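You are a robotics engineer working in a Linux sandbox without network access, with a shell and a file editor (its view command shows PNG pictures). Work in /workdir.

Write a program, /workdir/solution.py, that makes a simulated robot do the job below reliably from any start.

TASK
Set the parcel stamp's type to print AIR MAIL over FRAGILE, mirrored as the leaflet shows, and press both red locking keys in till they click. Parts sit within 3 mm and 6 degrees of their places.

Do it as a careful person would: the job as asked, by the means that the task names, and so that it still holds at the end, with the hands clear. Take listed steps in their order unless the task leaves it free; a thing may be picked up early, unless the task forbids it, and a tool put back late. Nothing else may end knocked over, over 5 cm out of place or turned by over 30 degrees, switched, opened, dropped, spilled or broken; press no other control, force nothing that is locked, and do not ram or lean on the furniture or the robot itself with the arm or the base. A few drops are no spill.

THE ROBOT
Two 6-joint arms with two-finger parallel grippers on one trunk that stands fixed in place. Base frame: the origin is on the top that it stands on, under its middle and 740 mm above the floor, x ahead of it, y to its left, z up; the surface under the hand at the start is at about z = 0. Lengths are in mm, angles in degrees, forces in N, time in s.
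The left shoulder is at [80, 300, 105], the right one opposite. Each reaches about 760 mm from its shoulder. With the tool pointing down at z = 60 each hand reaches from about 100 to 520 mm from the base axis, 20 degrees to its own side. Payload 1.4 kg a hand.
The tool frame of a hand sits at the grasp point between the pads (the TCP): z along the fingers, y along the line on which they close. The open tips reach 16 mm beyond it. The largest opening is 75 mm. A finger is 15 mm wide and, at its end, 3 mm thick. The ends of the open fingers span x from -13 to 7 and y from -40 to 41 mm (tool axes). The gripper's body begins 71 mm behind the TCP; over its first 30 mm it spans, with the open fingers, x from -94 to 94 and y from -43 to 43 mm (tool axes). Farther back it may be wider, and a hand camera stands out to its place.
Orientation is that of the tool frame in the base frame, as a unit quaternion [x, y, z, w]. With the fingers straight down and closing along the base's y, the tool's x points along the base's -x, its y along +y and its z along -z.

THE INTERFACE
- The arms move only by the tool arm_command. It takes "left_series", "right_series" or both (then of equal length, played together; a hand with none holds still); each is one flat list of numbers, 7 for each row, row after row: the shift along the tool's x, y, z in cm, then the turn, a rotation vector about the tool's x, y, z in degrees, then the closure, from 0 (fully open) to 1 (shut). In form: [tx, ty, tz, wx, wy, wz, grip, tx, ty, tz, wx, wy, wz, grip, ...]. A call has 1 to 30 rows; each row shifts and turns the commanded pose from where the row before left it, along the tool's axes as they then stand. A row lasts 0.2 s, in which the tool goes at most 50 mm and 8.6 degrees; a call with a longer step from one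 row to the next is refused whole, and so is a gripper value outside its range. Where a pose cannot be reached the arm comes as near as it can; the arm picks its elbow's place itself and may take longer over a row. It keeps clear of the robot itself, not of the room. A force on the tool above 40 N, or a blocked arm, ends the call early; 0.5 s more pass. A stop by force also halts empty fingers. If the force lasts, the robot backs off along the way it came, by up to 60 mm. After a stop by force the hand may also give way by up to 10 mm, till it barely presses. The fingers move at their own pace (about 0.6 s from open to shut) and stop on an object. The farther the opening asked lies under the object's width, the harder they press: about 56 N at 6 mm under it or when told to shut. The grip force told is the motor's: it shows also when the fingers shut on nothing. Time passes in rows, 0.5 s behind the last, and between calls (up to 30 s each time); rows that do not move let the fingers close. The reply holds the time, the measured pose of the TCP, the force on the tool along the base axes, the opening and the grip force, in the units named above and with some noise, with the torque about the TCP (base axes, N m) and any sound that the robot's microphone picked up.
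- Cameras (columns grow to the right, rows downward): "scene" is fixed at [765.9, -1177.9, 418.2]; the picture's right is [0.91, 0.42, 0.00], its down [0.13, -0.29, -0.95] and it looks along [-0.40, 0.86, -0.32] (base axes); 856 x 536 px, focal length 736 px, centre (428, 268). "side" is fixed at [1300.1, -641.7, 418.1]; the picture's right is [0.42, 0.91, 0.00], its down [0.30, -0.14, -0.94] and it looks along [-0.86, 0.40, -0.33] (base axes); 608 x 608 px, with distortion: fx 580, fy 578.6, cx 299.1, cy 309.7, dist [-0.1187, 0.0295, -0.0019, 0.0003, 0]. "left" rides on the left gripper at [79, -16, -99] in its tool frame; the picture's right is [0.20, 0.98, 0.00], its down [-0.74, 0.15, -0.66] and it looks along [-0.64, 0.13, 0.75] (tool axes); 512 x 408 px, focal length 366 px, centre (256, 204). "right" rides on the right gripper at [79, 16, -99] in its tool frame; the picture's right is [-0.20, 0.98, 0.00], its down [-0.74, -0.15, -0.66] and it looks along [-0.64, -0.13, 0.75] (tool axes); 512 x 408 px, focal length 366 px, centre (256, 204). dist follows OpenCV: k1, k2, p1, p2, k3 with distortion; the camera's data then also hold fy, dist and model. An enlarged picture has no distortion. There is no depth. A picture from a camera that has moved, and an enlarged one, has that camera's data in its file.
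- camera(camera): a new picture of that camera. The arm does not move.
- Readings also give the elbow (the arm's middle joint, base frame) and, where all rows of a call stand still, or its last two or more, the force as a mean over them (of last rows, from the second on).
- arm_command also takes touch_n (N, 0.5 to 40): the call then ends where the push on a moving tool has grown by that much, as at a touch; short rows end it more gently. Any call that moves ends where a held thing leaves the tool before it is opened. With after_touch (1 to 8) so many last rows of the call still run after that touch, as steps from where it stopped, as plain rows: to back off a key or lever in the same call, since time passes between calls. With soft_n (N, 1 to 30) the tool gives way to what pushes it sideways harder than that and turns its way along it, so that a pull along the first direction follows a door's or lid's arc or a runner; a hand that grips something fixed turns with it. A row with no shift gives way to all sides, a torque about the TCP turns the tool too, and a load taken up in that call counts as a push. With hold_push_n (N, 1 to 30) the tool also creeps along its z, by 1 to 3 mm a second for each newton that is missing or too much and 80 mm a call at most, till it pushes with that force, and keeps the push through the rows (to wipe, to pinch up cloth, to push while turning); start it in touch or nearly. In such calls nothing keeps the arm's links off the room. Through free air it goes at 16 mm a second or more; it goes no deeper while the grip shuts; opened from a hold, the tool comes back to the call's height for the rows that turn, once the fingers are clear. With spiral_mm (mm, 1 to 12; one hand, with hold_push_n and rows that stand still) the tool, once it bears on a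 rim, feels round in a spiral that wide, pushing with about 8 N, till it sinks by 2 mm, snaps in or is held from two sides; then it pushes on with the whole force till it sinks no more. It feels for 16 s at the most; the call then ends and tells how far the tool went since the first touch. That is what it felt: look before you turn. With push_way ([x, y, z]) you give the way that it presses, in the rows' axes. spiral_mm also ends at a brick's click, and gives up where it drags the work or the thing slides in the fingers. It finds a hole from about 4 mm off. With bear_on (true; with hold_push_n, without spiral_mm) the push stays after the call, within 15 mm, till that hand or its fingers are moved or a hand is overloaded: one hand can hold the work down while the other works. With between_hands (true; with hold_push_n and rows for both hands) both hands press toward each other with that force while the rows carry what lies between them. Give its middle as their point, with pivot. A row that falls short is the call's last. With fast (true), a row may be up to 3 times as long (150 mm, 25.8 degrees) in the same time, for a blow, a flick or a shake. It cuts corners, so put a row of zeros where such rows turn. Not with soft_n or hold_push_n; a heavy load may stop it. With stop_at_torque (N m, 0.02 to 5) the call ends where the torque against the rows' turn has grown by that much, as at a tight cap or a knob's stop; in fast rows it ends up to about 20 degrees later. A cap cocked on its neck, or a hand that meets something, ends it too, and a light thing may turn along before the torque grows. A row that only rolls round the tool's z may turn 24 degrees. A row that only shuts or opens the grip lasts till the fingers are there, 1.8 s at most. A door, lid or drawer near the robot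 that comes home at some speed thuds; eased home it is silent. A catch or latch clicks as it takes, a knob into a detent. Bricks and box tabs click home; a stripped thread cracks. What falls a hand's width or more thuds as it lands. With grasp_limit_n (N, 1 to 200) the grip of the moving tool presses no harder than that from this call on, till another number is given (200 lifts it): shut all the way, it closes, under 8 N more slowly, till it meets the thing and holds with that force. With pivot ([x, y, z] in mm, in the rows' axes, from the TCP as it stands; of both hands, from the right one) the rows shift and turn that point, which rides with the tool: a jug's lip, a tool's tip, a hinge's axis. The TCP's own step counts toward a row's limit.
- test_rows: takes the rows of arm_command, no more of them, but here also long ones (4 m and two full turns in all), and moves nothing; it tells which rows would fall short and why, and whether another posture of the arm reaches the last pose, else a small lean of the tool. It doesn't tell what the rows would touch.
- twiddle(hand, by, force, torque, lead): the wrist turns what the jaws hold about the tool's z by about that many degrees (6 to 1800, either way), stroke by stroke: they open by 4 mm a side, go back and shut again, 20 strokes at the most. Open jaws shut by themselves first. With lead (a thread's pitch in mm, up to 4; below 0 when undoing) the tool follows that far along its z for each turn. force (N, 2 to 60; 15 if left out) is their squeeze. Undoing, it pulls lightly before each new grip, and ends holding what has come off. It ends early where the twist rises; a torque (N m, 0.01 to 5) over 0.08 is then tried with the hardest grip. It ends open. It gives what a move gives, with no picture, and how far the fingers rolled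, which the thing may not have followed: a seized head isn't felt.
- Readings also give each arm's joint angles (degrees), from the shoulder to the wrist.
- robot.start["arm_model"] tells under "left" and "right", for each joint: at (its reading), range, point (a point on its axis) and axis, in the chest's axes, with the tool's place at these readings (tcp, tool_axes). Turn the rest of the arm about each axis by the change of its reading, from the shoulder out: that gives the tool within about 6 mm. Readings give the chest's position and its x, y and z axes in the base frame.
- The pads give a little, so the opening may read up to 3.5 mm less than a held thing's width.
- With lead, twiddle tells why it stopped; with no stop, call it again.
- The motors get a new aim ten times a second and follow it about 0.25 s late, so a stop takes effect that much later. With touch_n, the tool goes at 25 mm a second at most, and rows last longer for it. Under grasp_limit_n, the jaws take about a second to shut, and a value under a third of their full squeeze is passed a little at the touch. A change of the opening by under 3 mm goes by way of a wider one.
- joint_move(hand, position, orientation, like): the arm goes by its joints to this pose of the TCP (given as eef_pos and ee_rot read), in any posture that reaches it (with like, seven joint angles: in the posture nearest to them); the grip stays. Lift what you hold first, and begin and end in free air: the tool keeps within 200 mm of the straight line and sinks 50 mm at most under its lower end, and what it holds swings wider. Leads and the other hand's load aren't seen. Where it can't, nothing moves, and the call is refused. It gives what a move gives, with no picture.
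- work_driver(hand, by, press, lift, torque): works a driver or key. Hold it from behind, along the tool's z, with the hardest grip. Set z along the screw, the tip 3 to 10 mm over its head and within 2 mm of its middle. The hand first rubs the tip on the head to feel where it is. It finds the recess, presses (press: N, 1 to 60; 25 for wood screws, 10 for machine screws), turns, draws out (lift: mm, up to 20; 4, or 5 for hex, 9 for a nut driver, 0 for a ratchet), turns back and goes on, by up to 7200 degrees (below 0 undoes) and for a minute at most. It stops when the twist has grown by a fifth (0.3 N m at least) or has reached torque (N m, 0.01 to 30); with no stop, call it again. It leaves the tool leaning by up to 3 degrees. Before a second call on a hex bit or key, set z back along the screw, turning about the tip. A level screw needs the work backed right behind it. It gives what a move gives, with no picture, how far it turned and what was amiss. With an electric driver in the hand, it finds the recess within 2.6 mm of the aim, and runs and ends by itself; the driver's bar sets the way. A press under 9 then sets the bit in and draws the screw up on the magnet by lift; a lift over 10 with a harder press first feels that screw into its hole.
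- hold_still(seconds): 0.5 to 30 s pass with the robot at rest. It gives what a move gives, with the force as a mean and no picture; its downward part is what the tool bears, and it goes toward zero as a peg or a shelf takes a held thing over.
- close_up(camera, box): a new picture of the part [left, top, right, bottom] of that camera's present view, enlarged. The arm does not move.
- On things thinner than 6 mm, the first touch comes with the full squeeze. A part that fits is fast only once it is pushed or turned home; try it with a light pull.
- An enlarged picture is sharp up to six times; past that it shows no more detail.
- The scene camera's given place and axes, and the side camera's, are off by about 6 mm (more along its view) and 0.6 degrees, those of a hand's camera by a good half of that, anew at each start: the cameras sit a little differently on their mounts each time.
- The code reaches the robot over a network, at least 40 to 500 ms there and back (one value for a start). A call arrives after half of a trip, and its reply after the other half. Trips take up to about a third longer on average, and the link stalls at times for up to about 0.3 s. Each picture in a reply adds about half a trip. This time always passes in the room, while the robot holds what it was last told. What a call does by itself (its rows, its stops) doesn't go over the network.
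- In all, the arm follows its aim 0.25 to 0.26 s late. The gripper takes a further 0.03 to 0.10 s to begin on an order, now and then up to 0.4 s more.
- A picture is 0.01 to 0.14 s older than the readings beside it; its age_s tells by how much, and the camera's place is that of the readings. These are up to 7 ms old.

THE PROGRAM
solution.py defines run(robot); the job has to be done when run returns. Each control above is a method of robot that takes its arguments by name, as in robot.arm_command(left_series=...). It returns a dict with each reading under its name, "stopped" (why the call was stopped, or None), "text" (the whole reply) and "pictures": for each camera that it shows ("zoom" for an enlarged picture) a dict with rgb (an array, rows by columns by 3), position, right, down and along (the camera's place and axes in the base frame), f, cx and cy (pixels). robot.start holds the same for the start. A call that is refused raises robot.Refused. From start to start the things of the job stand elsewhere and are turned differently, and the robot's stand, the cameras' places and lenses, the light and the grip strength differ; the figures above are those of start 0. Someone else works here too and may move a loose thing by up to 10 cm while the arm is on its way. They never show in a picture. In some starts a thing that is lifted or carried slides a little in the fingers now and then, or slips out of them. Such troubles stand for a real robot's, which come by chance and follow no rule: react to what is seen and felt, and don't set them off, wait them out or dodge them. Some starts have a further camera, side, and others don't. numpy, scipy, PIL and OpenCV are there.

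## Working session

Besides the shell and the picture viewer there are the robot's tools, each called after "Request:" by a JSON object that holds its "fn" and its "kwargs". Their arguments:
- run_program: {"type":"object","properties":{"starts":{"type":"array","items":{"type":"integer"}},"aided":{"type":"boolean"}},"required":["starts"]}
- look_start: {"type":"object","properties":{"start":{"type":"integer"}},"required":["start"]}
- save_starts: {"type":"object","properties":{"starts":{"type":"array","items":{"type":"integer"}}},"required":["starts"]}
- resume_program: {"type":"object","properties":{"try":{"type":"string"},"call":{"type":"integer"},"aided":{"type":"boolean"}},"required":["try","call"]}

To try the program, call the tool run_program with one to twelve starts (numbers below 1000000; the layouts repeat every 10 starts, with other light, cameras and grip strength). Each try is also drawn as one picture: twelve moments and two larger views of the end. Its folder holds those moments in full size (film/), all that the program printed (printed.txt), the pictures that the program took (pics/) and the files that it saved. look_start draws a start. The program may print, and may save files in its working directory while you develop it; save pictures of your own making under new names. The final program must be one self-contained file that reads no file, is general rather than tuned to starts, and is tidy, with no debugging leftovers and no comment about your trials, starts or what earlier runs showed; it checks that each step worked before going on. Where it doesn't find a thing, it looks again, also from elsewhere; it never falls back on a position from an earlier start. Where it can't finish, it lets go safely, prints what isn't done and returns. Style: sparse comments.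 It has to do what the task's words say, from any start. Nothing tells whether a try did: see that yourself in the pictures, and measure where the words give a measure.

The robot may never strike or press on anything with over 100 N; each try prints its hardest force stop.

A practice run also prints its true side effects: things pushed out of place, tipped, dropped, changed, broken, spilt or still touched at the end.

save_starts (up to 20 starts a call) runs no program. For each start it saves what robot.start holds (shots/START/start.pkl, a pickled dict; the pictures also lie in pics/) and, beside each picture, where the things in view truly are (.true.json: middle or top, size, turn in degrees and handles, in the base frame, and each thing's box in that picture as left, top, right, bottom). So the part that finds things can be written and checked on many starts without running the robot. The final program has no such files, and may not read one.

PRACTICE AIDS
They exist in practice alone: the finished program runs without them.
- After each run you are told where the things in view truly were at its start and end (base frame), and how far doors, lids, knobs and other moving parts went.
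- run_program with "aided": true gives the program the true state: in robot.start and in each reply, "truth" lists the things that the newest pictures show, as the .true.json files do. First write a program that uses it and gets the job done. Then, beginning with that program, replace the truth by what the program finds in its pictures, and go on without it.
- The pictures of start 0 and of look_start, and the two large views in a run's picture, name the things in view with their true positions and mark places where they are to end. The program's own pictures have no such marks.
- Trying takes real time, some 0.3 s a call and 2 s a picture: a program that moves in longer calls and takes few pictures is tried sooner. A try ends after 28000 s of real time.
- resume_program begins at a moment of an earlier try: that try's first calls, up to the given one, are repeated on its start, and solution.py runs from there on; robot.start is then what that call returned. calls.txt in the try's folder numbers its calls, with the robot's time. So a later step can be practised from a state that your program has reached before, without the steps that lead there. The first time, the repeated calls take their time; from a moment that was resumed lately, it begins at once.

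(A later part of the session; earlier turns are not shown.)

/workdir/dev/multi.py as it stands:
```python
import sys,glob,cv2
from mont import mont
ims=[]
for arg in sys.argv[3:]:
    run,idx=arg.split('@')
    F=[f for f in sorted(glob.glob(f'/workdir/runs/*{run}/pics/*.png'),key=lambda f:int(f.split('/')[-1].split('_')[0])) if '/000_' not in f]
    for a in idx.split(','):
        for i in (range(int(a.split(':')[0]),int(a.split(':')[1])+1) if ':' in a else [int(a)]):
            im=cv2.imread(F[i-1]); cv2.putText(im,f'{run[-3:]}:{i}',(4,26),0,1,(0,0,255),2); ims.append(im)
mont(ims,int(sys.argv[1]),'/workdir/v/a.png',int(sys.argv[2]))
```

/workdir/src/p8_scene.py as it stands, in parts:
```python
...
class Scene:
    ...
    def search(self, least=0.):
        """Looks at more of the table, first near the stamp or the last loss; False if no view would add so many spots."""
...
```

View /workdir/v/a.png

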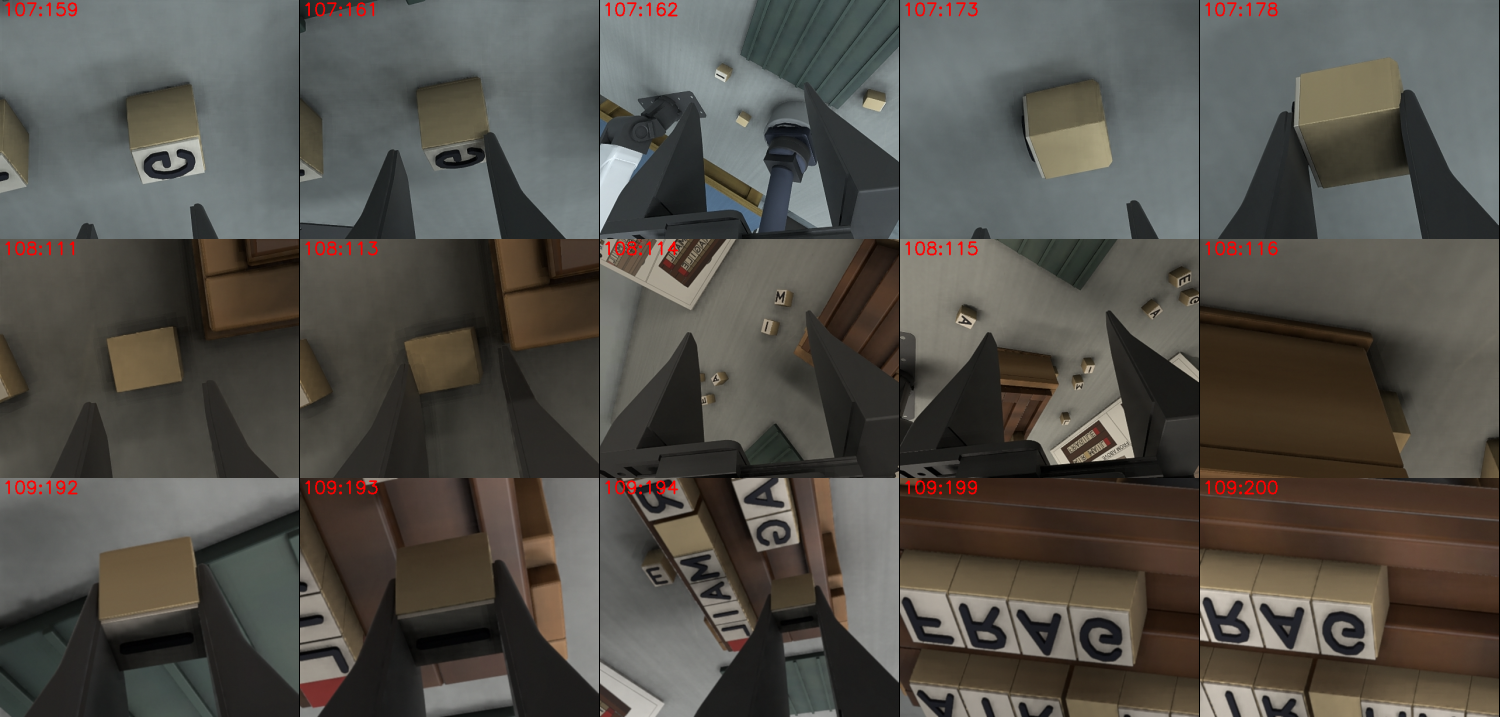

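```bash
cd /workdir/dev; cat > t_h.py <<'E'
import re,glob,numpy as np
R=[]
for f in sorted(glob.glob('../runs/0[45]*/notes.txt')):
    m=None
    for l in open(f):
        a=re.search(r'measure True ([\d.]+) \[(.*?)\] (\S+) side(\S+)',l)
        if a: m=(float(a[1]),*map(float,a[2].split()),float(a[4])); first=True
        b=re.search(r'press \[.*?\] h (\S+) \[.*?\] F (\S+)',l)
        if b and m and first: R.append((*m,float(b[1]),float(b[2]))); first=False; 
        if b and m and float(b[1])>3.5: print(f[8:-10],l.strip()[:90],m)
R=np.array(R); print(len(R))
for side in (1,-1):
    S=R[(R[:,4]==side)&(R[:,5]<9)]; print(side,len(S),'q',np.percentile(S[:,0],[5,50,95]),'z',S[:,3].mean().round(2),S[:,3].std().round(2),'h',S[:,5].mean().round(2),S[:,5].std().round(2),'slope',np.polyfit(S[:,3],S[:,5],1).round(2),'h+z',(S[:,5]+S[:,3]).std().round(2))
E
python3 t_h.py; sed -n '/^def fit_rails/,/^def [a-eg-z]/p' ../src/p4_stamp.py | head -30; sed -n 1,22p ../src/p4_stamp.py; python3 multi.py 5 300 051_start104@216,217,220,223,263 051_start108@117:126
```

```text
049_start52 [103 c330 41s] press [ 8.1 20. ] h 3.71 [ 7.2 20.4] F 8.5 (0.83, 0.9, -0.6, 0.3, 1.0)
049_start61 [79 c218 27s] press [40.1 20. ] h 3.89 [40.  19.4] F 8.9 (0.88, -0.5, -0.2, -0.6, 1.0)
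049_start64 [116 c395 77s] press [-7.9 20. ] h 3.59 [-8.5 20. ] F 8.7 (0.86, 0.5, -0.7, 0.7, 1.0)
049_start65 [143 c461 101s] press [ 8.1 20. ] h 4.0 [ 6.8 19.1] F 10.0 (0.87, 0.1, -0.6, -0.4, 1.0)
049_start65 [164 c554 108s] press [-23.9  20. ] h 3.63 [-25.6  19.7] F 6.3 (0.81, 1.0, -1.2, -0.5, 1.0)
049_start65 [192 c693 117s] press [-62.4  20. ] h 3.59 [-62.4  20. ] F 14.0 (0.64, 2.1, -2.8, -0.7, 1.0)
049_start65 [245 c950 132s] press [-16.1 -20. ] h 3.85 [-17.4 -20.6] F 10.6 (0.7, 1.2, -0.4, 0.1, 1.0)
049_start66 [88 c271 33s] press [24.1 20. ] h 4.34 [23.6 18.4] F 8.7 (0.88, -0.6, 0.3, 0.6, 1.0)
049_start66 [99 c317 41s] press [ 8.1 20. ] h 3.54 [ 7.3 19.1] F 6.2 (0.77, -1.1, 0.9, 1.8, 1.0)
049_start68 [84 c236 31s] press [40.1 20. ] h 4.2 [40.  18.8] F 13.4 (0.74, -0.1, -1.3, 2.1, -1.0)
049_start68 [116 c368 55s] press [-7.9 20. ] h 3.82 [-8.7 19.4] F 12.3 (0.7, 0.4, -0.8, 2.6, -1.0)
049_start68 [130 c436 59s] press [-39.9  20. ] h 3.72 [-39.2  19.3] F 11.0 (0.64, 1.1, -0.7, 2.9, -1.0)
049_start68 [256 c999 105s] press [-54.6 -20. ] h 4.49 [-56.  -19.5] F 14.5 (0.47, -1.1, -0.1, -0.5, -1.0)
049_start69 [88 c262 33s] press [24.1 20. ] h 3.56 [22.9 19.3] F 9.8 (0.71, 0.4, 0.0, -0.2, -1.0)
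049_start69 [179 c692 84s] press [ 47.9 -20. ] h 4.04 [ 46.9 -21.5] F 11.7 (0.56, 0.1, 0.5, -1.6, -1.0)
049_start69 [207 c831 92s] press [-16.1 -20. ] h 3.65 [-16.3 -20.7] F 12.9 (0.5, -1.3, 0.9, 0.4, -1.0)
051_start100 [105 c321 46s] press [ 8.1 20. ] h 3.6 [ 6.9 19.8] F 4.7 (0.83, 0.1, -0.9, -0.1, 1.0)
051_start100 [125 c411 55s] press [-23.9  20. ] h 3.64 [-24.1  20.1] F 7.5 (0.61, -1.0, -1.8, -0.5, -1.0)
051_start101 [141 c511 102s] press [-55.9  20. ] h 3.55 [-57.8  19.6] F 8.7 (0.82, 0.9, -1.1, 0.0, 1.0)
051_start102 [130 c451 58s] press [-55.9  20. ] h 3.82 [-56.1  18.7] F 10.5 (0.61, 0.8, 0.3, -0.6, 1.0)
051_start102 [233 c959 139s] press [-48.1 -20. ] h 4.26 [-48.1 -20.5] F 10.5 (0.56, 0.8, 0.1, -0.3, -1.0)
051_start103 [101 c322 47s] press [ 8.1 20. ] h 3.73 [ 8.1 20.6] F 10.8 (0.87, 0.8, -0.4, 0.5, 1.0)
051_start104 [76 c216 30s] press [40.1 20. ] h 3.58 [39.7 19.2] F 8.2 (0.73, -0.4, 0.4, 0.2, 1.0)
051_start104 [134 c483 85s] press [-7.9 20. ] h 3.99 [-8.6 19.6] F 10.7 (0.83, 0.3, -0.9, 0.7, 1.0)
051_start105 [116 c344 74s] press [40.1 20. ] h 3.86 [40.8 19.7] F 5.1 (0.77, 0.4, -0.8, 1.0, -1.0)
051_start106 [72 c184 29s] press [56.1 20. ] h 4.79 [55.5 19.9] F 12.4 (0.87, -0.6, -1.4, 0.1, 1.0)
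051_start106 [116 c375 52s] press [-7.9 20. ] h 9.77 [-7.2 20.8] F 20.4 (0.69, -0.3, 0.2, 1.1, 1.0)
051_start106 [151 c578 66s] press [-62.4  20. ] h 4.09 [-62.1  19.2] F 15.0 (0.82, 0.6, -0.7, 0.1, 1.0)
051_start107 [96 c292 40s] press [ 8.1 20. ] h 3.82 [ 7.6 19.5] F 12.9 (0.92, 0.6, -0.0, 0.7, 1.0)
051_start107 [125 c434 53s] press [-55.9  20. ] h 7.38 [-56.2  20.2] F 20.3 (0.92, -0.0, -0.0, 1.2, 1.0)
051_start108 [81 c195 32s] press [56.1 20. ] h 3.75 [56.2 19.4] F 13.1 (0.76, 0.4, -2.5, 1.5, -1.0)
051_start108 [88 c227 36s] press [40.1 20. ] h 4.56 [40.3 19.8] F 18.0 (0.69, 0.1, -1.8, 1.9, -1.0)
051_start108 [96 c262 41s] press [24.1 20. ] h 5.61 [23.1 19.4] F 17.4 (0.84, 0.2, -1.7, 1.3, 1.0)
051_start109 [111 c356 50s] press [-7.9 20. ] h 3.87 [-9.5 19.4] F 9.6 (0.66, 1.0, 0.5, 0.3, -1.0)
051_start109 [180 c707 83s] press [ 15.9 -20. ] h 5.41 [ 14.8 -20.3] F 18.4 (0.47, 0.0, -0.3, 0.1, -1.0)
051_start109 [194 c780 88s] press [-16.1 -20. ] h 8.12 [-15.6 -21.8] F 23.7 (0.48, -0.2, 1.7, -3.8, -1.0)
051_start109 [194 c788 88s] press [-16.1 -21.8] h 7.93 [-14.9 -21.8] F 23.6 (0.48, -0.2, 1.7, -3.8, -1.0)
051_start109 [194 c793 88s] press [-16.1 -18.2] h 14.93 [-15.2 -18.4] F 6.1 (0.48, -0.2, 1.7, -3.8, -1.0)
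051_start109 [194 c800 88s] press [-16.1 -23.5] h 15.68 [-14.8 -24.8] F 16.6 (0.48, -0.2, 1.7, -3.8, -1.0)
051_start109 [194 c804 88s] press [-16.1 -16.5] h 9.66 [-14.3 -21.9] F -1.3 (0.48, -0.2, 1.7, -3.8, -1.0)
051_start109 [217 c889 99s] press [-32.1 -20. ] h 4.15 [-32.2 -20.4] F 14.5 (0.58, -0.1, 0.2, -1.1, -1.0)
051_start109 [233 c959 106s] press [-48.1 -20. ] h 3.81 [-48.  -20.6] F 11.6 (0.57, -2.1, 0.1, -0.9, -1.0)
285
1 225 q [0.57 0.75 0.88] z 0.64 0.76 h 2.16 1.0 slope [-0.53  2.5 ] h+z 0.98
-1 59 q [0.479 0.66  0.771] z 0.98 1.37 h 2.64 1.4 slope [-0.63  3.25] h+z 1.22
def fit_rails(view, T, parts):
    """The best close fit near a pose of the stamp and the parts set in it."""
    px = view.scale(view.on_level(np.array(view.free.shape[::-1]) / 2, STAMP_TOP))
    plates = [(*apply(part.T, [(x, side * 10.1, 10.9) for x in (-7, 7)]), (0, side, 0))
              for part in parts if part.kind in STROKES for side in (-1, 1)]
    points, along, dark = dots(np.vstack([rail_edges(apply(inv(T), view.eye))] + [[plate] for plate in plates]), 2.5)
    edges = np.stack([points - along, points + along, dark], 1)
    if parts:
        boxes = Boxes([(part.T, -part.size / 2 - (2, .5, 0), part.size / 2 + (2, .5, 0)) for part in parts])
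        edges = edges[~boxes.screens(apply(inv(T), view.eye), points)]
    fits = [Fit(view, T @ shift(0, y, z), lambda eye: edges, [max(2, px * mm) for mm in (1.5, 1, .7, .5)], 2.5,
                (1.2, 2, 1, .2, .2, .6), T[:3, :3], max(1, .35 * px))
            for y, z in itertools.product((0, -1.6, 1.6, -3.2, 3.2), (0, -2.5, 2.5))]
    return max(fits, key=lambda fit: fit.hits.sum() * (1 - norm(apply(inv(T), fit.T[:3, 3])[::2]) ** 2 / 400))


def stamp_merit(fit):


# ---------------------------------------------------------------- the stamp and the leaflet

# The stamp's frame lies in the middle of its top: x along the rows, y toward the long row.
STAMP_TOP, STAMP_HALF = 76, (85.3, 40)
CHANNEL_DEPTH, CHANNEL_WIDTH = 8, 20.8
CHAMFERS = (2, 1.2)  # of the middle rail and the outer ones
CHANNELS = ((20, 72.6), (-20, 64.4))  # middle line, half length
STAMP_BOXES = (((-85.5, -40, -20), (85.5, 40, 0)), ((-99, -53, -STAMP_TOP), (99, 53, -10)))
LEAFLET_HALF, LEAFLET_HEIGHT, LEAFLET_LEAN = 210, 300, 60
UNKNOWN = (0, 0, 0)


def stamp_edges(eye):
    (length, width), edges = STAMP_HALF, []
    for s in (-1, 1):
        edges += [((-length, s * width, 0), (length, s * width, 0), UNKNOWN),
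                  ((s * length, -width, 0), (s * length, width, 0), UNKNOWN)]
        for middle, half in CHANNELS:
            y = middle + s * CHANNEL_WIDTH / 2
            for a, b, inward in np.array([((-half, y, 0), (half, y, 0), (0, -s, 0)),
```

View /workdir/v/a.png

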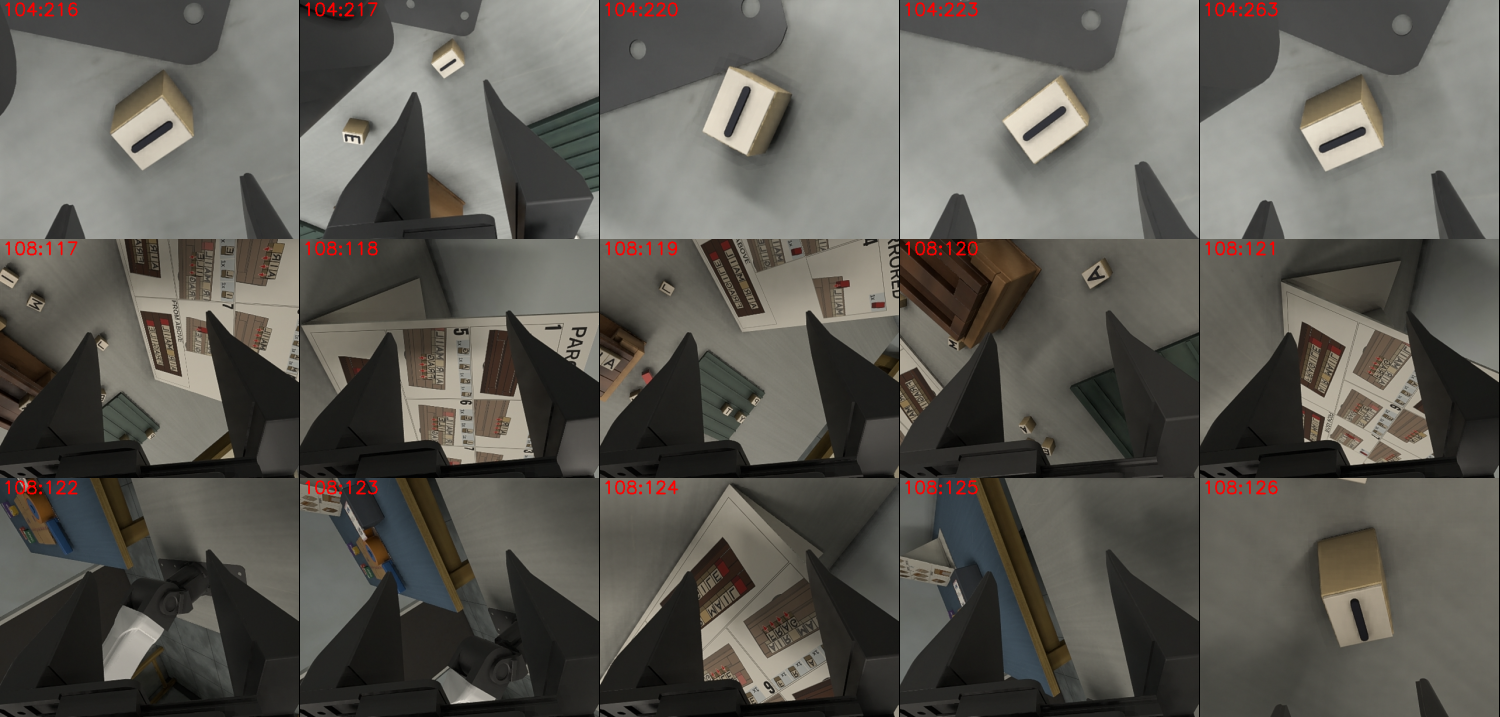

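```bash
cd /workdir; wc src/*; ls dev | head -100; ls runs | tail -15
```

```text
    75    213   1739 src/p1_geom.py
    62    433   2680 src/p2_kin.py
   173   1159   8673 src/p3_view.py
   193   1363   9860 src/p4_stamp.py
   333   2487  17782 src/p5_parts.py
    92    690   4583 src/p6_room.py
   138    654   5916 src/p7_arm.py
   396   2492  21406 src/p8_scene.py
   429   2598  21304 src/p91_hand.py
   270   1574  12800 src/p92_set.py
   152    702   6497 src/p93_run.py
  2313  14365 113240 total
armfit.py
build.py
ck.py
core0.py
dbg.py
e10.py
e11.py
e12.py
e13.py
e14.py
e15.py
e16.py
e17.py
e18.py
e19.py
e2.py
e20.py
e21.py
e22.py
e23.py
e24.py
e25.py
e26.py
e27.py
e3.py
e4.py
e5.py
e6.py
e7.py
e8.py
e9.py
ed.py
faces.pkl
fing.py
fing2.py
foot.pkl
foot2.pkl
foot2r.pkl
foot3.pkl
foot4.pkl
kin0.py
layouts.pkl
lib.py
mk_foot.py
mock.py
mont.py
multi.py
ov.py
pics.py
set1.pkl
src_bak1
src_bak2
src_bak3
src_bak4
src_bak5
src_bak6
src_bak7
src_bak8
t1.py
t_blk.py
t_cal.py
t_cal2.py
t_cal3.py
t_dims.py
t_drag.py
t_e.py
t_far.py
t_far10.py
t_far11.py
t_far2.py
t_far3.py
t_far4.py
t_far5.py
t_far6.py
t_far7.py
t_far8.py
t_far9.py
t_font.py
t_foot.py
t_foot2.py
t_foot3.py
t_foot4.py
t_foot5.py
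t_foot6.py
t_foot7.py
t_foot8.py
t_foot9.py
t_gap.py
t_h.py
t_hid.py
t_hold.py
t_ins.py
t_ins2.py
t_k.py
t_key.py
t_key2.py
t_key3.py
t_key4.py
t_key5.py
t_lay.py
049_start68
049_start69
050_start50
050_start64
050_start69
051_start100
051_start101
051_start102
051_start103
051_start104
051_start105
051_start106
051_start107
051_start108
051_start109
```

```bash
cd /workdir; cat src/p91_hand.py
```

```text
# ---------------------------------------------------------------- picking up and putting down

TIP = np.array([1.5, 0, 16])  # the middle of the fingertips' end
FINGER = np.array([(x, 0, z) for z in np.arange(16, -10, -.5) for x in (finger_back(z), 7)])  # its outline
HOVER, RELEASE_OPENING = 45, 31
LOOK_HEIGHTS = (9, 20, 30, HOVER, 75, 110)
SETTING_PITCHES = {1: (24, 16, 32, 6, 40), -1: (0, 12, -12, 24, -24)}  # the camera over the free channel, or the row
FLIPS = ((50, -33), (42, -33), (48, -25), (36, -33))  # pitch on the camera's side, and on the other


def level(v):
    return np.r_[v[:2], 0] / norm(v[:2])


def squared(R):
    """The nearest turn that leaves one axis upright."""
    axis = abs(R[2]).argmax()
    up = R[:, axis] * np.sign(R[2, axis])
    lean = np.cross(up, UP)
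    return rot(lean / max(norm(lean), 1e-9) * math.degrees(math.asin(norm(lean)))) @ R


class Grasp:
    """The hand on a resting part. A positive pitch lowers the camera; `release` is the pitch for letting go."""

    def __init__(self, part, closing, pitch, forward=0., rise=0., release=None, final=False, bonus=0., roll=0.):
        self.part, self.pitch, self.final, self.bonus = part, pitch, final, bonus
        self.release = pitch if release is None else release
        self.closing = level(closing)
        R = np.column_stack([np.cross(self.closing, -UP), self.closing, -UP])
        tip = part.place + forward * R[:, 0] + rise * UP
        R = R @ ry(-pitch) @ rz(roll)
        self.T = pose(R, tip - R @ TIP)
        self.way = (UP - R[:, 2]) / norm(UP - R[:, 2])
        across = abs(R[:, 1] @ part.T[:3, :3])
        self.width, self.skew = across @ part.size, math.degrees(math.acos(min(1, across.max())))
        self.openings, self.loose, self.look = self.width + np.array([16, 10, 5]), False, LOOK_HEIGHTS[0]

    def above(self, distance=None):
        return shift(*self.way * (distance or max(HOVER, self.look))) @ self.T

    def poses(self):
        return [self.T, self.above(15), self.above()]

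    def hold(self):
        """The part's pose in the tool's frame."""
        return inv(self.T) @ self.part.T


class Drag(Grasp):
    """The open hand lies flat and rolled, which reaches farthest; its lower fingertip draws a part by its top."""

    def __init__(self, part, sweep, side, turn, pitch, roll, opening, beyond):
        super().__init__(part, rz(heading(part.place - BASE) + side * turn)[:, 1], pitch, roll=side * roll)
        tip = (part.place + beyond * np.cross(self.closing, UP))[:2]
        corner = 7, -side * (opening / 2 + 3), 16
        self.T[:3, 3] = (*tip, part.corners()[:, 2].max() + 3) - self.T[:3, :3] @ corner
        self.way, self.sweep, self.openings, self.bonus = level(self.way) * .5 + UP, sweep, [opening], beyond / 10

    def poses(self):
        later = [shift(*self.sweep * share - 6 * UP) @ self.T for share in (0, .5, 1)]
        return super().poses() + later + [shift(*self.sweep) @ self.above()]


def setting_grasps(part):
    """Grasps that leave the part's foot free for the channel, and its side free for its neighbour."""
    for T, (side, pitches) in itertools.product(part.frames(), SETTING_PITCHES.items()):
        pitches = [pitch for pitch in pitches if pitch > 0 or part.kind in STROKES]  # else the foot does not show
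        for rank, pitch in enumerate(pitches if T[2, 2] > .9 else ()):
            ahead, _, down = ((FINGER - TIP) @ ry(-pitch).T).T
            height = 10.5 + down.max()
            overlap = (-side * ahead[height - down < TYPE_SIZE[2] + LETTER_RISE]).max() - part.size[0] / 2
            forward = side * max(0, overlap + (2.5 if part.kind == KEY else 1.2))
            yield Grasp(part.at(T), side * T[:3, 1], pitch, forward, height - part.size[2] / 2,
                        final=True, bonus=.15 * side - .07 * rank)


def turning_grasps(part):
    """Grasps from which the part can be tipped so that its face comes nearer to the top."""
    R = part.T[:3, :3]
    faces = [] if R[2, 2] > .5 else [R[:, 2]] if R[2, 2] > -.5 else [R[:, 0], R[:, 1], -R[:, 0], -R[:, 1]]
    for face, (low, high) in itertools.product(faces, FLIPS):
        yield Grasp(part, np.cross(-UP, face), low, release=high, bonus=(low - high) / 80)
        yield Grasp(part, np.cross(UP, face), high, release=low, bonus=(low - high) / 80)


def carrying_grasps(part):
    for axis, side in itertools.product(range(3), (-1, 1)):
        if abs(part.T[2, axis]) < .5:
            for pitch in (10, 25, -5, -20, 38, 46, 52, 56):
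                for forward, rise in ((0, 1), (4, 3), (-4, 2), (6, 6))[:4 if pitch > 30 else 3]:
                    yield Grasp(part, side * part.T[:3, axis], pitch, forward, rise, min(pitch, max(pitch - 15, 25)))


def loose_grasps(part):
    """Grasps that are not square to the part. The more askew, the deeper they must be, or they squeeze it out."""
    outward = heading(part.place - BASE)
    ways = [(turn, pitch, 0) for turn in range(0, 360, 10) for pitch in (-20, 0, 20, 35)]
    ways += itertools.product(range(-30, 31, 5), range(47, 62, 2), (-24, -16, -8, 0, 8, 16, 24, 28, 32))
    for (turn, pitch, roll), (forward, rise) in itertools.product(ways, ((-4, 1), (-4, 5.5), (0, 3), (0, 5.5))):
        grasp = Grasp(part, rz(outward + turn)[:, 1], pitch, forward, rise, roll=roll)
        grasp.loose, grasp.bonus = True, -grasp.skew / 25 - (forward + rise + abs(roll) / 3) / 20
        if abs(wrap(heading(grasp.T[:, 1]) - part.yaw, 90)) + 3 * forward < 18:
            yield grasp


def awkwardness(spots, boxes):
    room, radius = boxes.distance(spots * (1, 1, 0) + (0, 0, 5)), norm(spots[:, :2] - BASE[:2], axis=1)
    return (70 - room).clip(0) / 25 + ((radius - 320) / 120) ** 2


def sweeps(part, boxes):
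    """The three best free ways along the table that bring a far part nearer."""
    outward, found = part.place - BASE, []
    for turn, length in itertools.product(range(90, 271, 15), (15, 25, 40, 60)):
        path = part.place + np.outer(np.linspace(0, length, 5), rz(heading(outward) + turn)[:, 0])
        room, gain = boxes.distance(path * (1, 1, 0) + (0, 0, 5)), -np.diff(awkwardness(path, boxes)).sum() - length / 150
        if norm(outward) > 560 and gain > 0 and room.min() >= min(18, room[0]):
            found.append((gain, path[-1] - path[0]))
    return [sweep for _, sweep in sorted(found, key=lambda f: -f[0])[:3]]


def drags(part, boxes):
    for way in itertools.product(
            sweeps(part, boxes), (1, -1), (-16, -6, 4, 14), (62, 68, 74, 80), (55, 70, 82), (45, 70), (0, 5, 10)):
        yield Drag(part, *way)


class Hand:
    """Gets a part into the grip that suits its place, turning it on the table as often as that takes."""

    def __init__(self, scene):
        self.scene, self.arm = scene, scene.arm
        self.table = np.float32([(0, 0), BASE[:2], scene.stamp[:2, 3]])  # an outline within which the table is sure to be
        self.grasp = None
        self.mishaps = []  # poses of the tool at which something went wrong

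    @contextlib.contextmanager
    def attempt(self, T):
        self.mishaps.append(T)
        yield
        self.mishaps.pop()

    def tried(self, T):
        return sum(math.exp(-norm(gap(T, mishap)) ** 2 / 600) for mishap in self.mishaps)

    def hidden(self, part, T, boxes):
        """How much of a part the camera would not see with the tool at a pose."""
        view, points = self.arm.imagine(T), part.place + corners((-8, -8, -8), (8, 8, 8))
        return (boxes.screens(view.eye, points) | (abs(view.project(points) - view.c) > view.c - 10).any(1)).mean()

    def confirm(self, part, lenient=False):
        """Measures a part anew, if it shows from here; False if it is gone."""
        self.arm.steady()
        hidden = self.hidden(part, self.arm.T, self.scene.obstacles(part))
        return hidden > .7 or self.scene.reread(part, lenient or hidden > .2)

    def choose_look(self, grasp, boxes):
        """Sets the height for the last look on a grasp's way down, and tells how poor that look will be."""
        poorest = math.inf
        for height in LOOK_HEIGHTS:
            if height / 400 < poorest and (height <= HOVER or self.ease([grasp.above(height)], boxes, grasp.opening)):
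                poor = self.hidden(grasp.part, grasp.above(height - 4), boxes) + height / 400
                poorest, grasp.look = min((poorest, grasp.look), (poor, height))
        return poorest

    def ease(self, poses, boxes, opening):
        """From 0 to 2, by the room and the joints' play left in these poses; 0 if one of them cannot be taken."""
        slack = min(self.arm.slack(T) for T in poses)
        if slack < 1:
            return 0
        balls = hand_balls(opening)
        room = 5
        for T in poses:
            room = min(room, boxes.clearance(ik(T), balls))
            if room < 1:
                return 0
        return min(slack, 15) / 15 + room / 5

    def rate(self, grasp, boxes, slot):
        grasp.ease = 0
        for opening, worth in zip(grasp.openings, (1, .9, .8)) if self.arm.slack(grasp.T) >= 1 else ():
            ease = self.ease(grasp.poses(), boxes, opening) * worth
            if ease > grasp.ease:
                grasp.ease, grasp.opening = ease, opening
            if ease > 1.6:
                break
        if grasp.ease and grasp.final:
            T, pushed = slot @ inv(grasp.hold()), slot @ shift(8) @ inv(grasp.hold())
            ease = self.ease([T, shift(z=35) @ T], boxes, RELEASE_OPENING) if self.arm.slack(pushed) > 1 else 0
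            grasp.ease = min(grasp.ease, ease and .6 + ease)
        return grasp.ease

    def useful_grasps(self, part):
        return list(turning_grasps(part)) or (list(setting_grasps(part)) if part.kind else [])

    def tight_drags(self, part, boxes):
        """The roomiest drags that there are, for a part at the very end of the reach."""
        def cost(x, sweep, side):
            drag = Drag(part, sweep, side, *x)
            poses, balls = drag.poses(), hand_balls(drag.openings[0])
            room = min(min(2 * self.arm.slack(T), boxes.clearance(ik(T), balls)) for T in poses[:1] + poses[3:-1])
            return -min(room, 4) - 4 * drag.bonus

        ranges = (-35, 25), (66, 86), (55, 100), (20, 75), (-4, 4)
        for way in itertools.product(sweeps(part, boxes)[:2], (1, -1)):
            yield Drag(part, *way, *differential_evolution(cost, ranges, way, maxiter=25, popsize=6, seed=0, polish=False).x)

    def plan(self, part, slot, first_rank, inertia):
        """The best way to handle a part, from the most useful rank that has one, and where to let go of it."""
        boxes, here = self.scene.obstacles(part), ik(self.arm.goal)
        self.table = cv2.convexHull(np.float32([*self.table, *(part.place[:2] for part in self.scene.parts)]))[:, 0]

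        def merit(grasp):
            tried = self.tried(grasp.T) + (self.tried(slot @ inv(grasp.hold())) if grasp.final else 0)
            turn = abs(ik(grasp.T) - here).max()
            return grasp.ease + grasp.bonus - inertia * turn - .6 * tried - 2 * self.choose_look(grasp, boxes)

        useful = [] if self.scene.on_stamp(part.place) else self.useful_grasps(part)
        ranks = useful, carrying_grasps(part), loose_grasps(part), drags(part, boxes), self.tight_drags(part, boxes)
        for rank, grasps in list(enumerate(ranks))[first_rank:]:
            possible = (g for g in grasps if self.rate(g, boxes, slot) and self.tried(g.T) < 1.9)
            ranked = sorted(possible, key=merit, reverse=True)[:40]
            allowed = (g for g in ranked if self.scene.route(g.above(), g.opening, [shift(z=-1.5) @ g.T]))
            for grasp in itertools.islice(allowed, 6):
                if grasp.final or isinstance(grasp, Drag):
                    return grasp, rank
                grasp.rest = self.towing_place(grasp, boxes) if grasp.loose else self.resting_place(grasp, part, slot)
                if grasp.rest is not None:
                    return grasp, rank
        self.mishaps.clear()
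        raise Setback("the part is out of reach")

    def on_table(self, spot, margin):
        return spot[0] > 60 and cv2.pointPolygonTest(self.table, tuple(spot[:2]), True) > margin

    def free_spots(self, boxes, near):
        """Places of bare table, the handiest first."""
        scene = self.scene
        spots = scene.spots[~scene.unseen & (norm(scene.spots - BASE, axis=1) < 540)]
        spots = np.array([spot for spot in spots if self.on_table(spot, 10)] + [near])
        spots = spots[boxes.distance(spots * (1, 1, 0) + (0, 0, 5)) > 32]
        chosen = []
        for spot in spots[np.argsort(norm(spots - near, axis=1) / 250 + awkwardness(spots, boxes))]:
            if all(norm(spot - other) > 55 for other in chosen):
                chosen.append(spot)
        return chosen[:14]

    def resting_place(self, grasp, part, slot, least=0):
        """The tool's pose for putting a part down so that the next grasp is an easy one."""
        hold, boxes, best = grasp.hold(), self.scene.obstacles(part, near=False), (least, None)
        tipped = grasp.T[:3, :3] @ ry(grasp.pitch - grasp.release)
        for count, spot in enumerate(self.free_spots(boxes, grasp.part.place)):
            for turn in range(0, 360, 15):
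                T = self.over_table(pose(rz(turn) @ tipped, spot - rz(turn) @ tipped @ hold[:3, 3]), grasp.part.at(hold))
                ease = self.ease([T, shift(z=HOVER) @ T], boxes, grasp.width + 12)
                if ease <= max(0, best[0]):
                    continue
                after = grasp.part.at(pose(squared((T @ hold)[:3, :3]), (T @ hold)[:3, 3]))
                after.T[2, 3] -= after.bottom
                if after.kind is None and after.T[2, 2] > -.5:
                    after.kind = BLANK
                ease = self.next_ease(after, boxes, slot, ease)
                best = max(best, (ease - abs(wrap(turn)) / 2000, T), key=lambda b: b[0])
            if best[0] > max(.3, 1.6 - .15 * count):
                break
        return best[1]

    def towing_place(self, grasp, boxes):
        """The tool's pose, turned as it is, for putting a loosely held part down in a handier place."""
        place = grasp.part.place
        spots = np.array([place + rz(turn)[:, 0] * length for turn in range(0, 360, 15) for length in (50, 80, 110, 140)])
        gains = awkwardness(place[None], boxes) - awkwardness(spots, boxes)
        for spot in spots[np.argsort(-gains)][:(gains > 0).sum()]:
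            T = shift(*spot - place) @ grasp.T
            if self.on_table(spot, -25) and boxes.distance(np.array([(*spot[:2], 5)]))[0] > 25:
                if self.ease([T, shift(z=25) @ T], boxes, grasp.opening):
                    return T
        return None

    def next_ease(self, part, boxes, slot, enough):
        grasps, best = self.useful_grasps(part), 0
        for grasp in grasps:
            best = max(best, self.rate(grasp, boxes, slot) + min(0, grasp.bonus))
            if best >= enough:
                break
        return min(best, enough) if grasps else enough

    @staticmethod
    def over_table(T, held):
        """The pose at which a held part just touches the table."""
        return shift(z=-apply(T @ held.T, corners(-held.size / 2, held.size / 2))[:, 2].min()) @ T

    def follow(self, grasp, part):
        """The same grasp on a part that has been measured anew."""
        frame = min(part.frames(), key=lambda T: gap(T, grasp.part.T)[1])
        if gap(frame, grasp.part.T)[1] > 15 or part.kind != grasp.part.kind:
            raise Setback("the part does not lie as it seemed")
        turn = wrap(heading(frame[:3, :3] @ grasp.part.T[:3, :3].T @ grasp.closing) - heading(grasp.closing))
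        move = pose(rz(turn), frame[:3, 3]) @ shift(*-grasp.part.place)
        grasp.T, grasp.part, grasp.closing = move @ grasp.T, part.at(frame), rz(turn) @ grasp.closing

    def find_again(self, part):
        """A close look at a part and at what lies around it."""
        scene, kind = self.scene, part.kind
        found = self.confirm(part)
        if not found:
            scene.lose(part)
        for other in scene.parts:
            if found and other is not part and norm(other.place - part.place) < 50:
                scene.reread(other)
        scene.observe(self.arm.look(), scene.on_stamp(part.place))
        if not found or part not in scene.parts or part.kind != kind:
            raise Setback("the part is not where it was")

    def approach(self, part, slot):
        """Hovers over a part till the plan for it holds in a close look."""
        scene, rank = self.scene, 0
        for looks in range(6):
            grasp, rank = self.plan(part, slot, rank if looks > 1 else 0, (1 + looks ** 2) / 400)
            grasp.part = grasp.part.at(grasp.part.T)
            if not looks and self.hidden(part, grasp.above(grasp.look), scene.obstacles(part)) > .5 and scene.examine(part):
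                if part not in scene.parts:
                    raise Setback("the part is not where it was")
                continue
            distance, angle = gap(self.arm.goal, grasp.above())
            if looks and distance < 14 and angle < 12:
                return grasp
            with self.attempt(grasp.T):
                scene.travel(grasp.above(), grasp.opening)
                self.find_again(part)
        raise Setback("no grasp holds")

    def close_in(self, grasp, part):
        """From the hover down to the part, with a last look on the way."""
        arm = self.arm
        arm.set_jaws(grasp.opening)
        stopped = arm.line(grasp.above(max(30, grasp.look)), 20) or arm.line(grasp.above(grasp.look), 12)
        try:
            if stopped or not self.confirm(part, lenient=True):
                raise Setback(stopped or "the part is not between the fingers")
            self.follow(grasp, part)
        except Setback:
            arm.line(grasp.above())
            raise
        if grasp.look > LOOK_HEIGHTS[0]:
            arm.nudge(grasp.above(LOOK_HEIGHTS[0]), mm=12)
        arm.settle(grasp.T, .8)

    def drag(self, drag, part):
        arm, bearing = self.arm, shift(z=-14) @ self.arm.goal
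        stopped = arm.line(bearing, 2) or arm.line(shift(*drag.sweep) @ bearing, 2.5)
        part.T = shift(*drag.sweep) @ part.T
        arm.line(shift(z=HOVER + 10) @ arm.goal, 12)
        if stopped:
            raise Setback(stopped)

    def take(self, grasp, part):
        arm, scene = self.arm, self.scene
        hold = inv(arm.T) @ grasp.part.T
        arm.jaws(0)
        across = abs(hold[1, :3]).argmax()
        narrowest, widest = (part.size.min(), grasp.width) if grasp.loose else (part.size[across],) * 2
        if not narrowest - 3.5 < arm.opening < widest + 2.5:
            arm.jaws(grasp.opening)
            arm.line(grasp.above())
            scene.lose(part)
            raise Setback("the fingers missed the part")
        lean = np.cross(hold[:3, across] * np.sign(hold[1, across]), (0, 1, 0)) * (not grasp.loose)
        part.T = pose(rot(np.degrees(lean)) @ hold[:3, :3], hold[:3, 3] * (1, 0, 1))
        scene.parts.remove(part)
        scene.held, self.grasp = part, grasp
        arm.line(grasp.above(30 if grasp.loose else HOVER), 20)
        self.check_hold()

    def feel_hold(self):
        if self.arm.opening < 8:
            self.scene.lose(self.scene.held.at(self.arm.T), 200)
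            self.scene.held, self.scene.stamp_in_doubt = None, True
            raise Setback("the part slipped out")

    def check_hold(self):
        """Measures how the held part sits; False if the picture does not show that."""
        arm, part = self.arm, self.scene.held
        self.feel_hold()
        if self.grasp.loose:
            return False
        T, quality = fit_held(arm.zoom(apply(arm.T, part.place), 52), self.scene.white, part)
        if quality > 1:
            part.T = T
        return quality > 1

    def put_down(self, T):
        arm, scene = self.arm, self.scene
        scene.travel(shift(z=25) @ T)
        self.check_hold()
        part = scene.held
        T = self.over_table(T, part)
        arm.line(shift(z=-1) @ T, 10)
        self.let_go(max(arm.opening, self.grasp.width) + 12)
        part.T = pose(squared(part.T[:3, :3]), part.place)
        part.T[2, 3] -= part.bottom
        scene.parts.append(part)

    def let_go(self, opening):
        arm, part = self.arm, self.scene.held
        part.T, self.scene.held = arm.T @ part.T, None
        arm.jaws(opening)
        way = UP - arm.goal[:3, 2]
        arm.line(shift(*way / norm(way) * HOVER) @ arm.goal, 20)

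    def lay_aside(self, slot):
        """Puts the held part back on the table."""
        rest = self.resting_place(self.grasp, self.scene.held, slot, least=-1)
        if rest is None:
            raise Setback("no room to put the part down")
        self.put_down(rest)

    def fetch(self, part, slot):
        """One pick: True if the part is now held as it is to be set. One that lies on the stamp goes to the table."""
        grasp = self.approach(part, slot)
        with self.attempt(grasp.T):
            self.close_in(grasp, part)
            (self.drag if isinstance(grasp, Drag) else self.take)(grasp, part)
        if self.scene.held and not grasp.final:
            self.put_down(grasp.rest)
        return grasp.final
```

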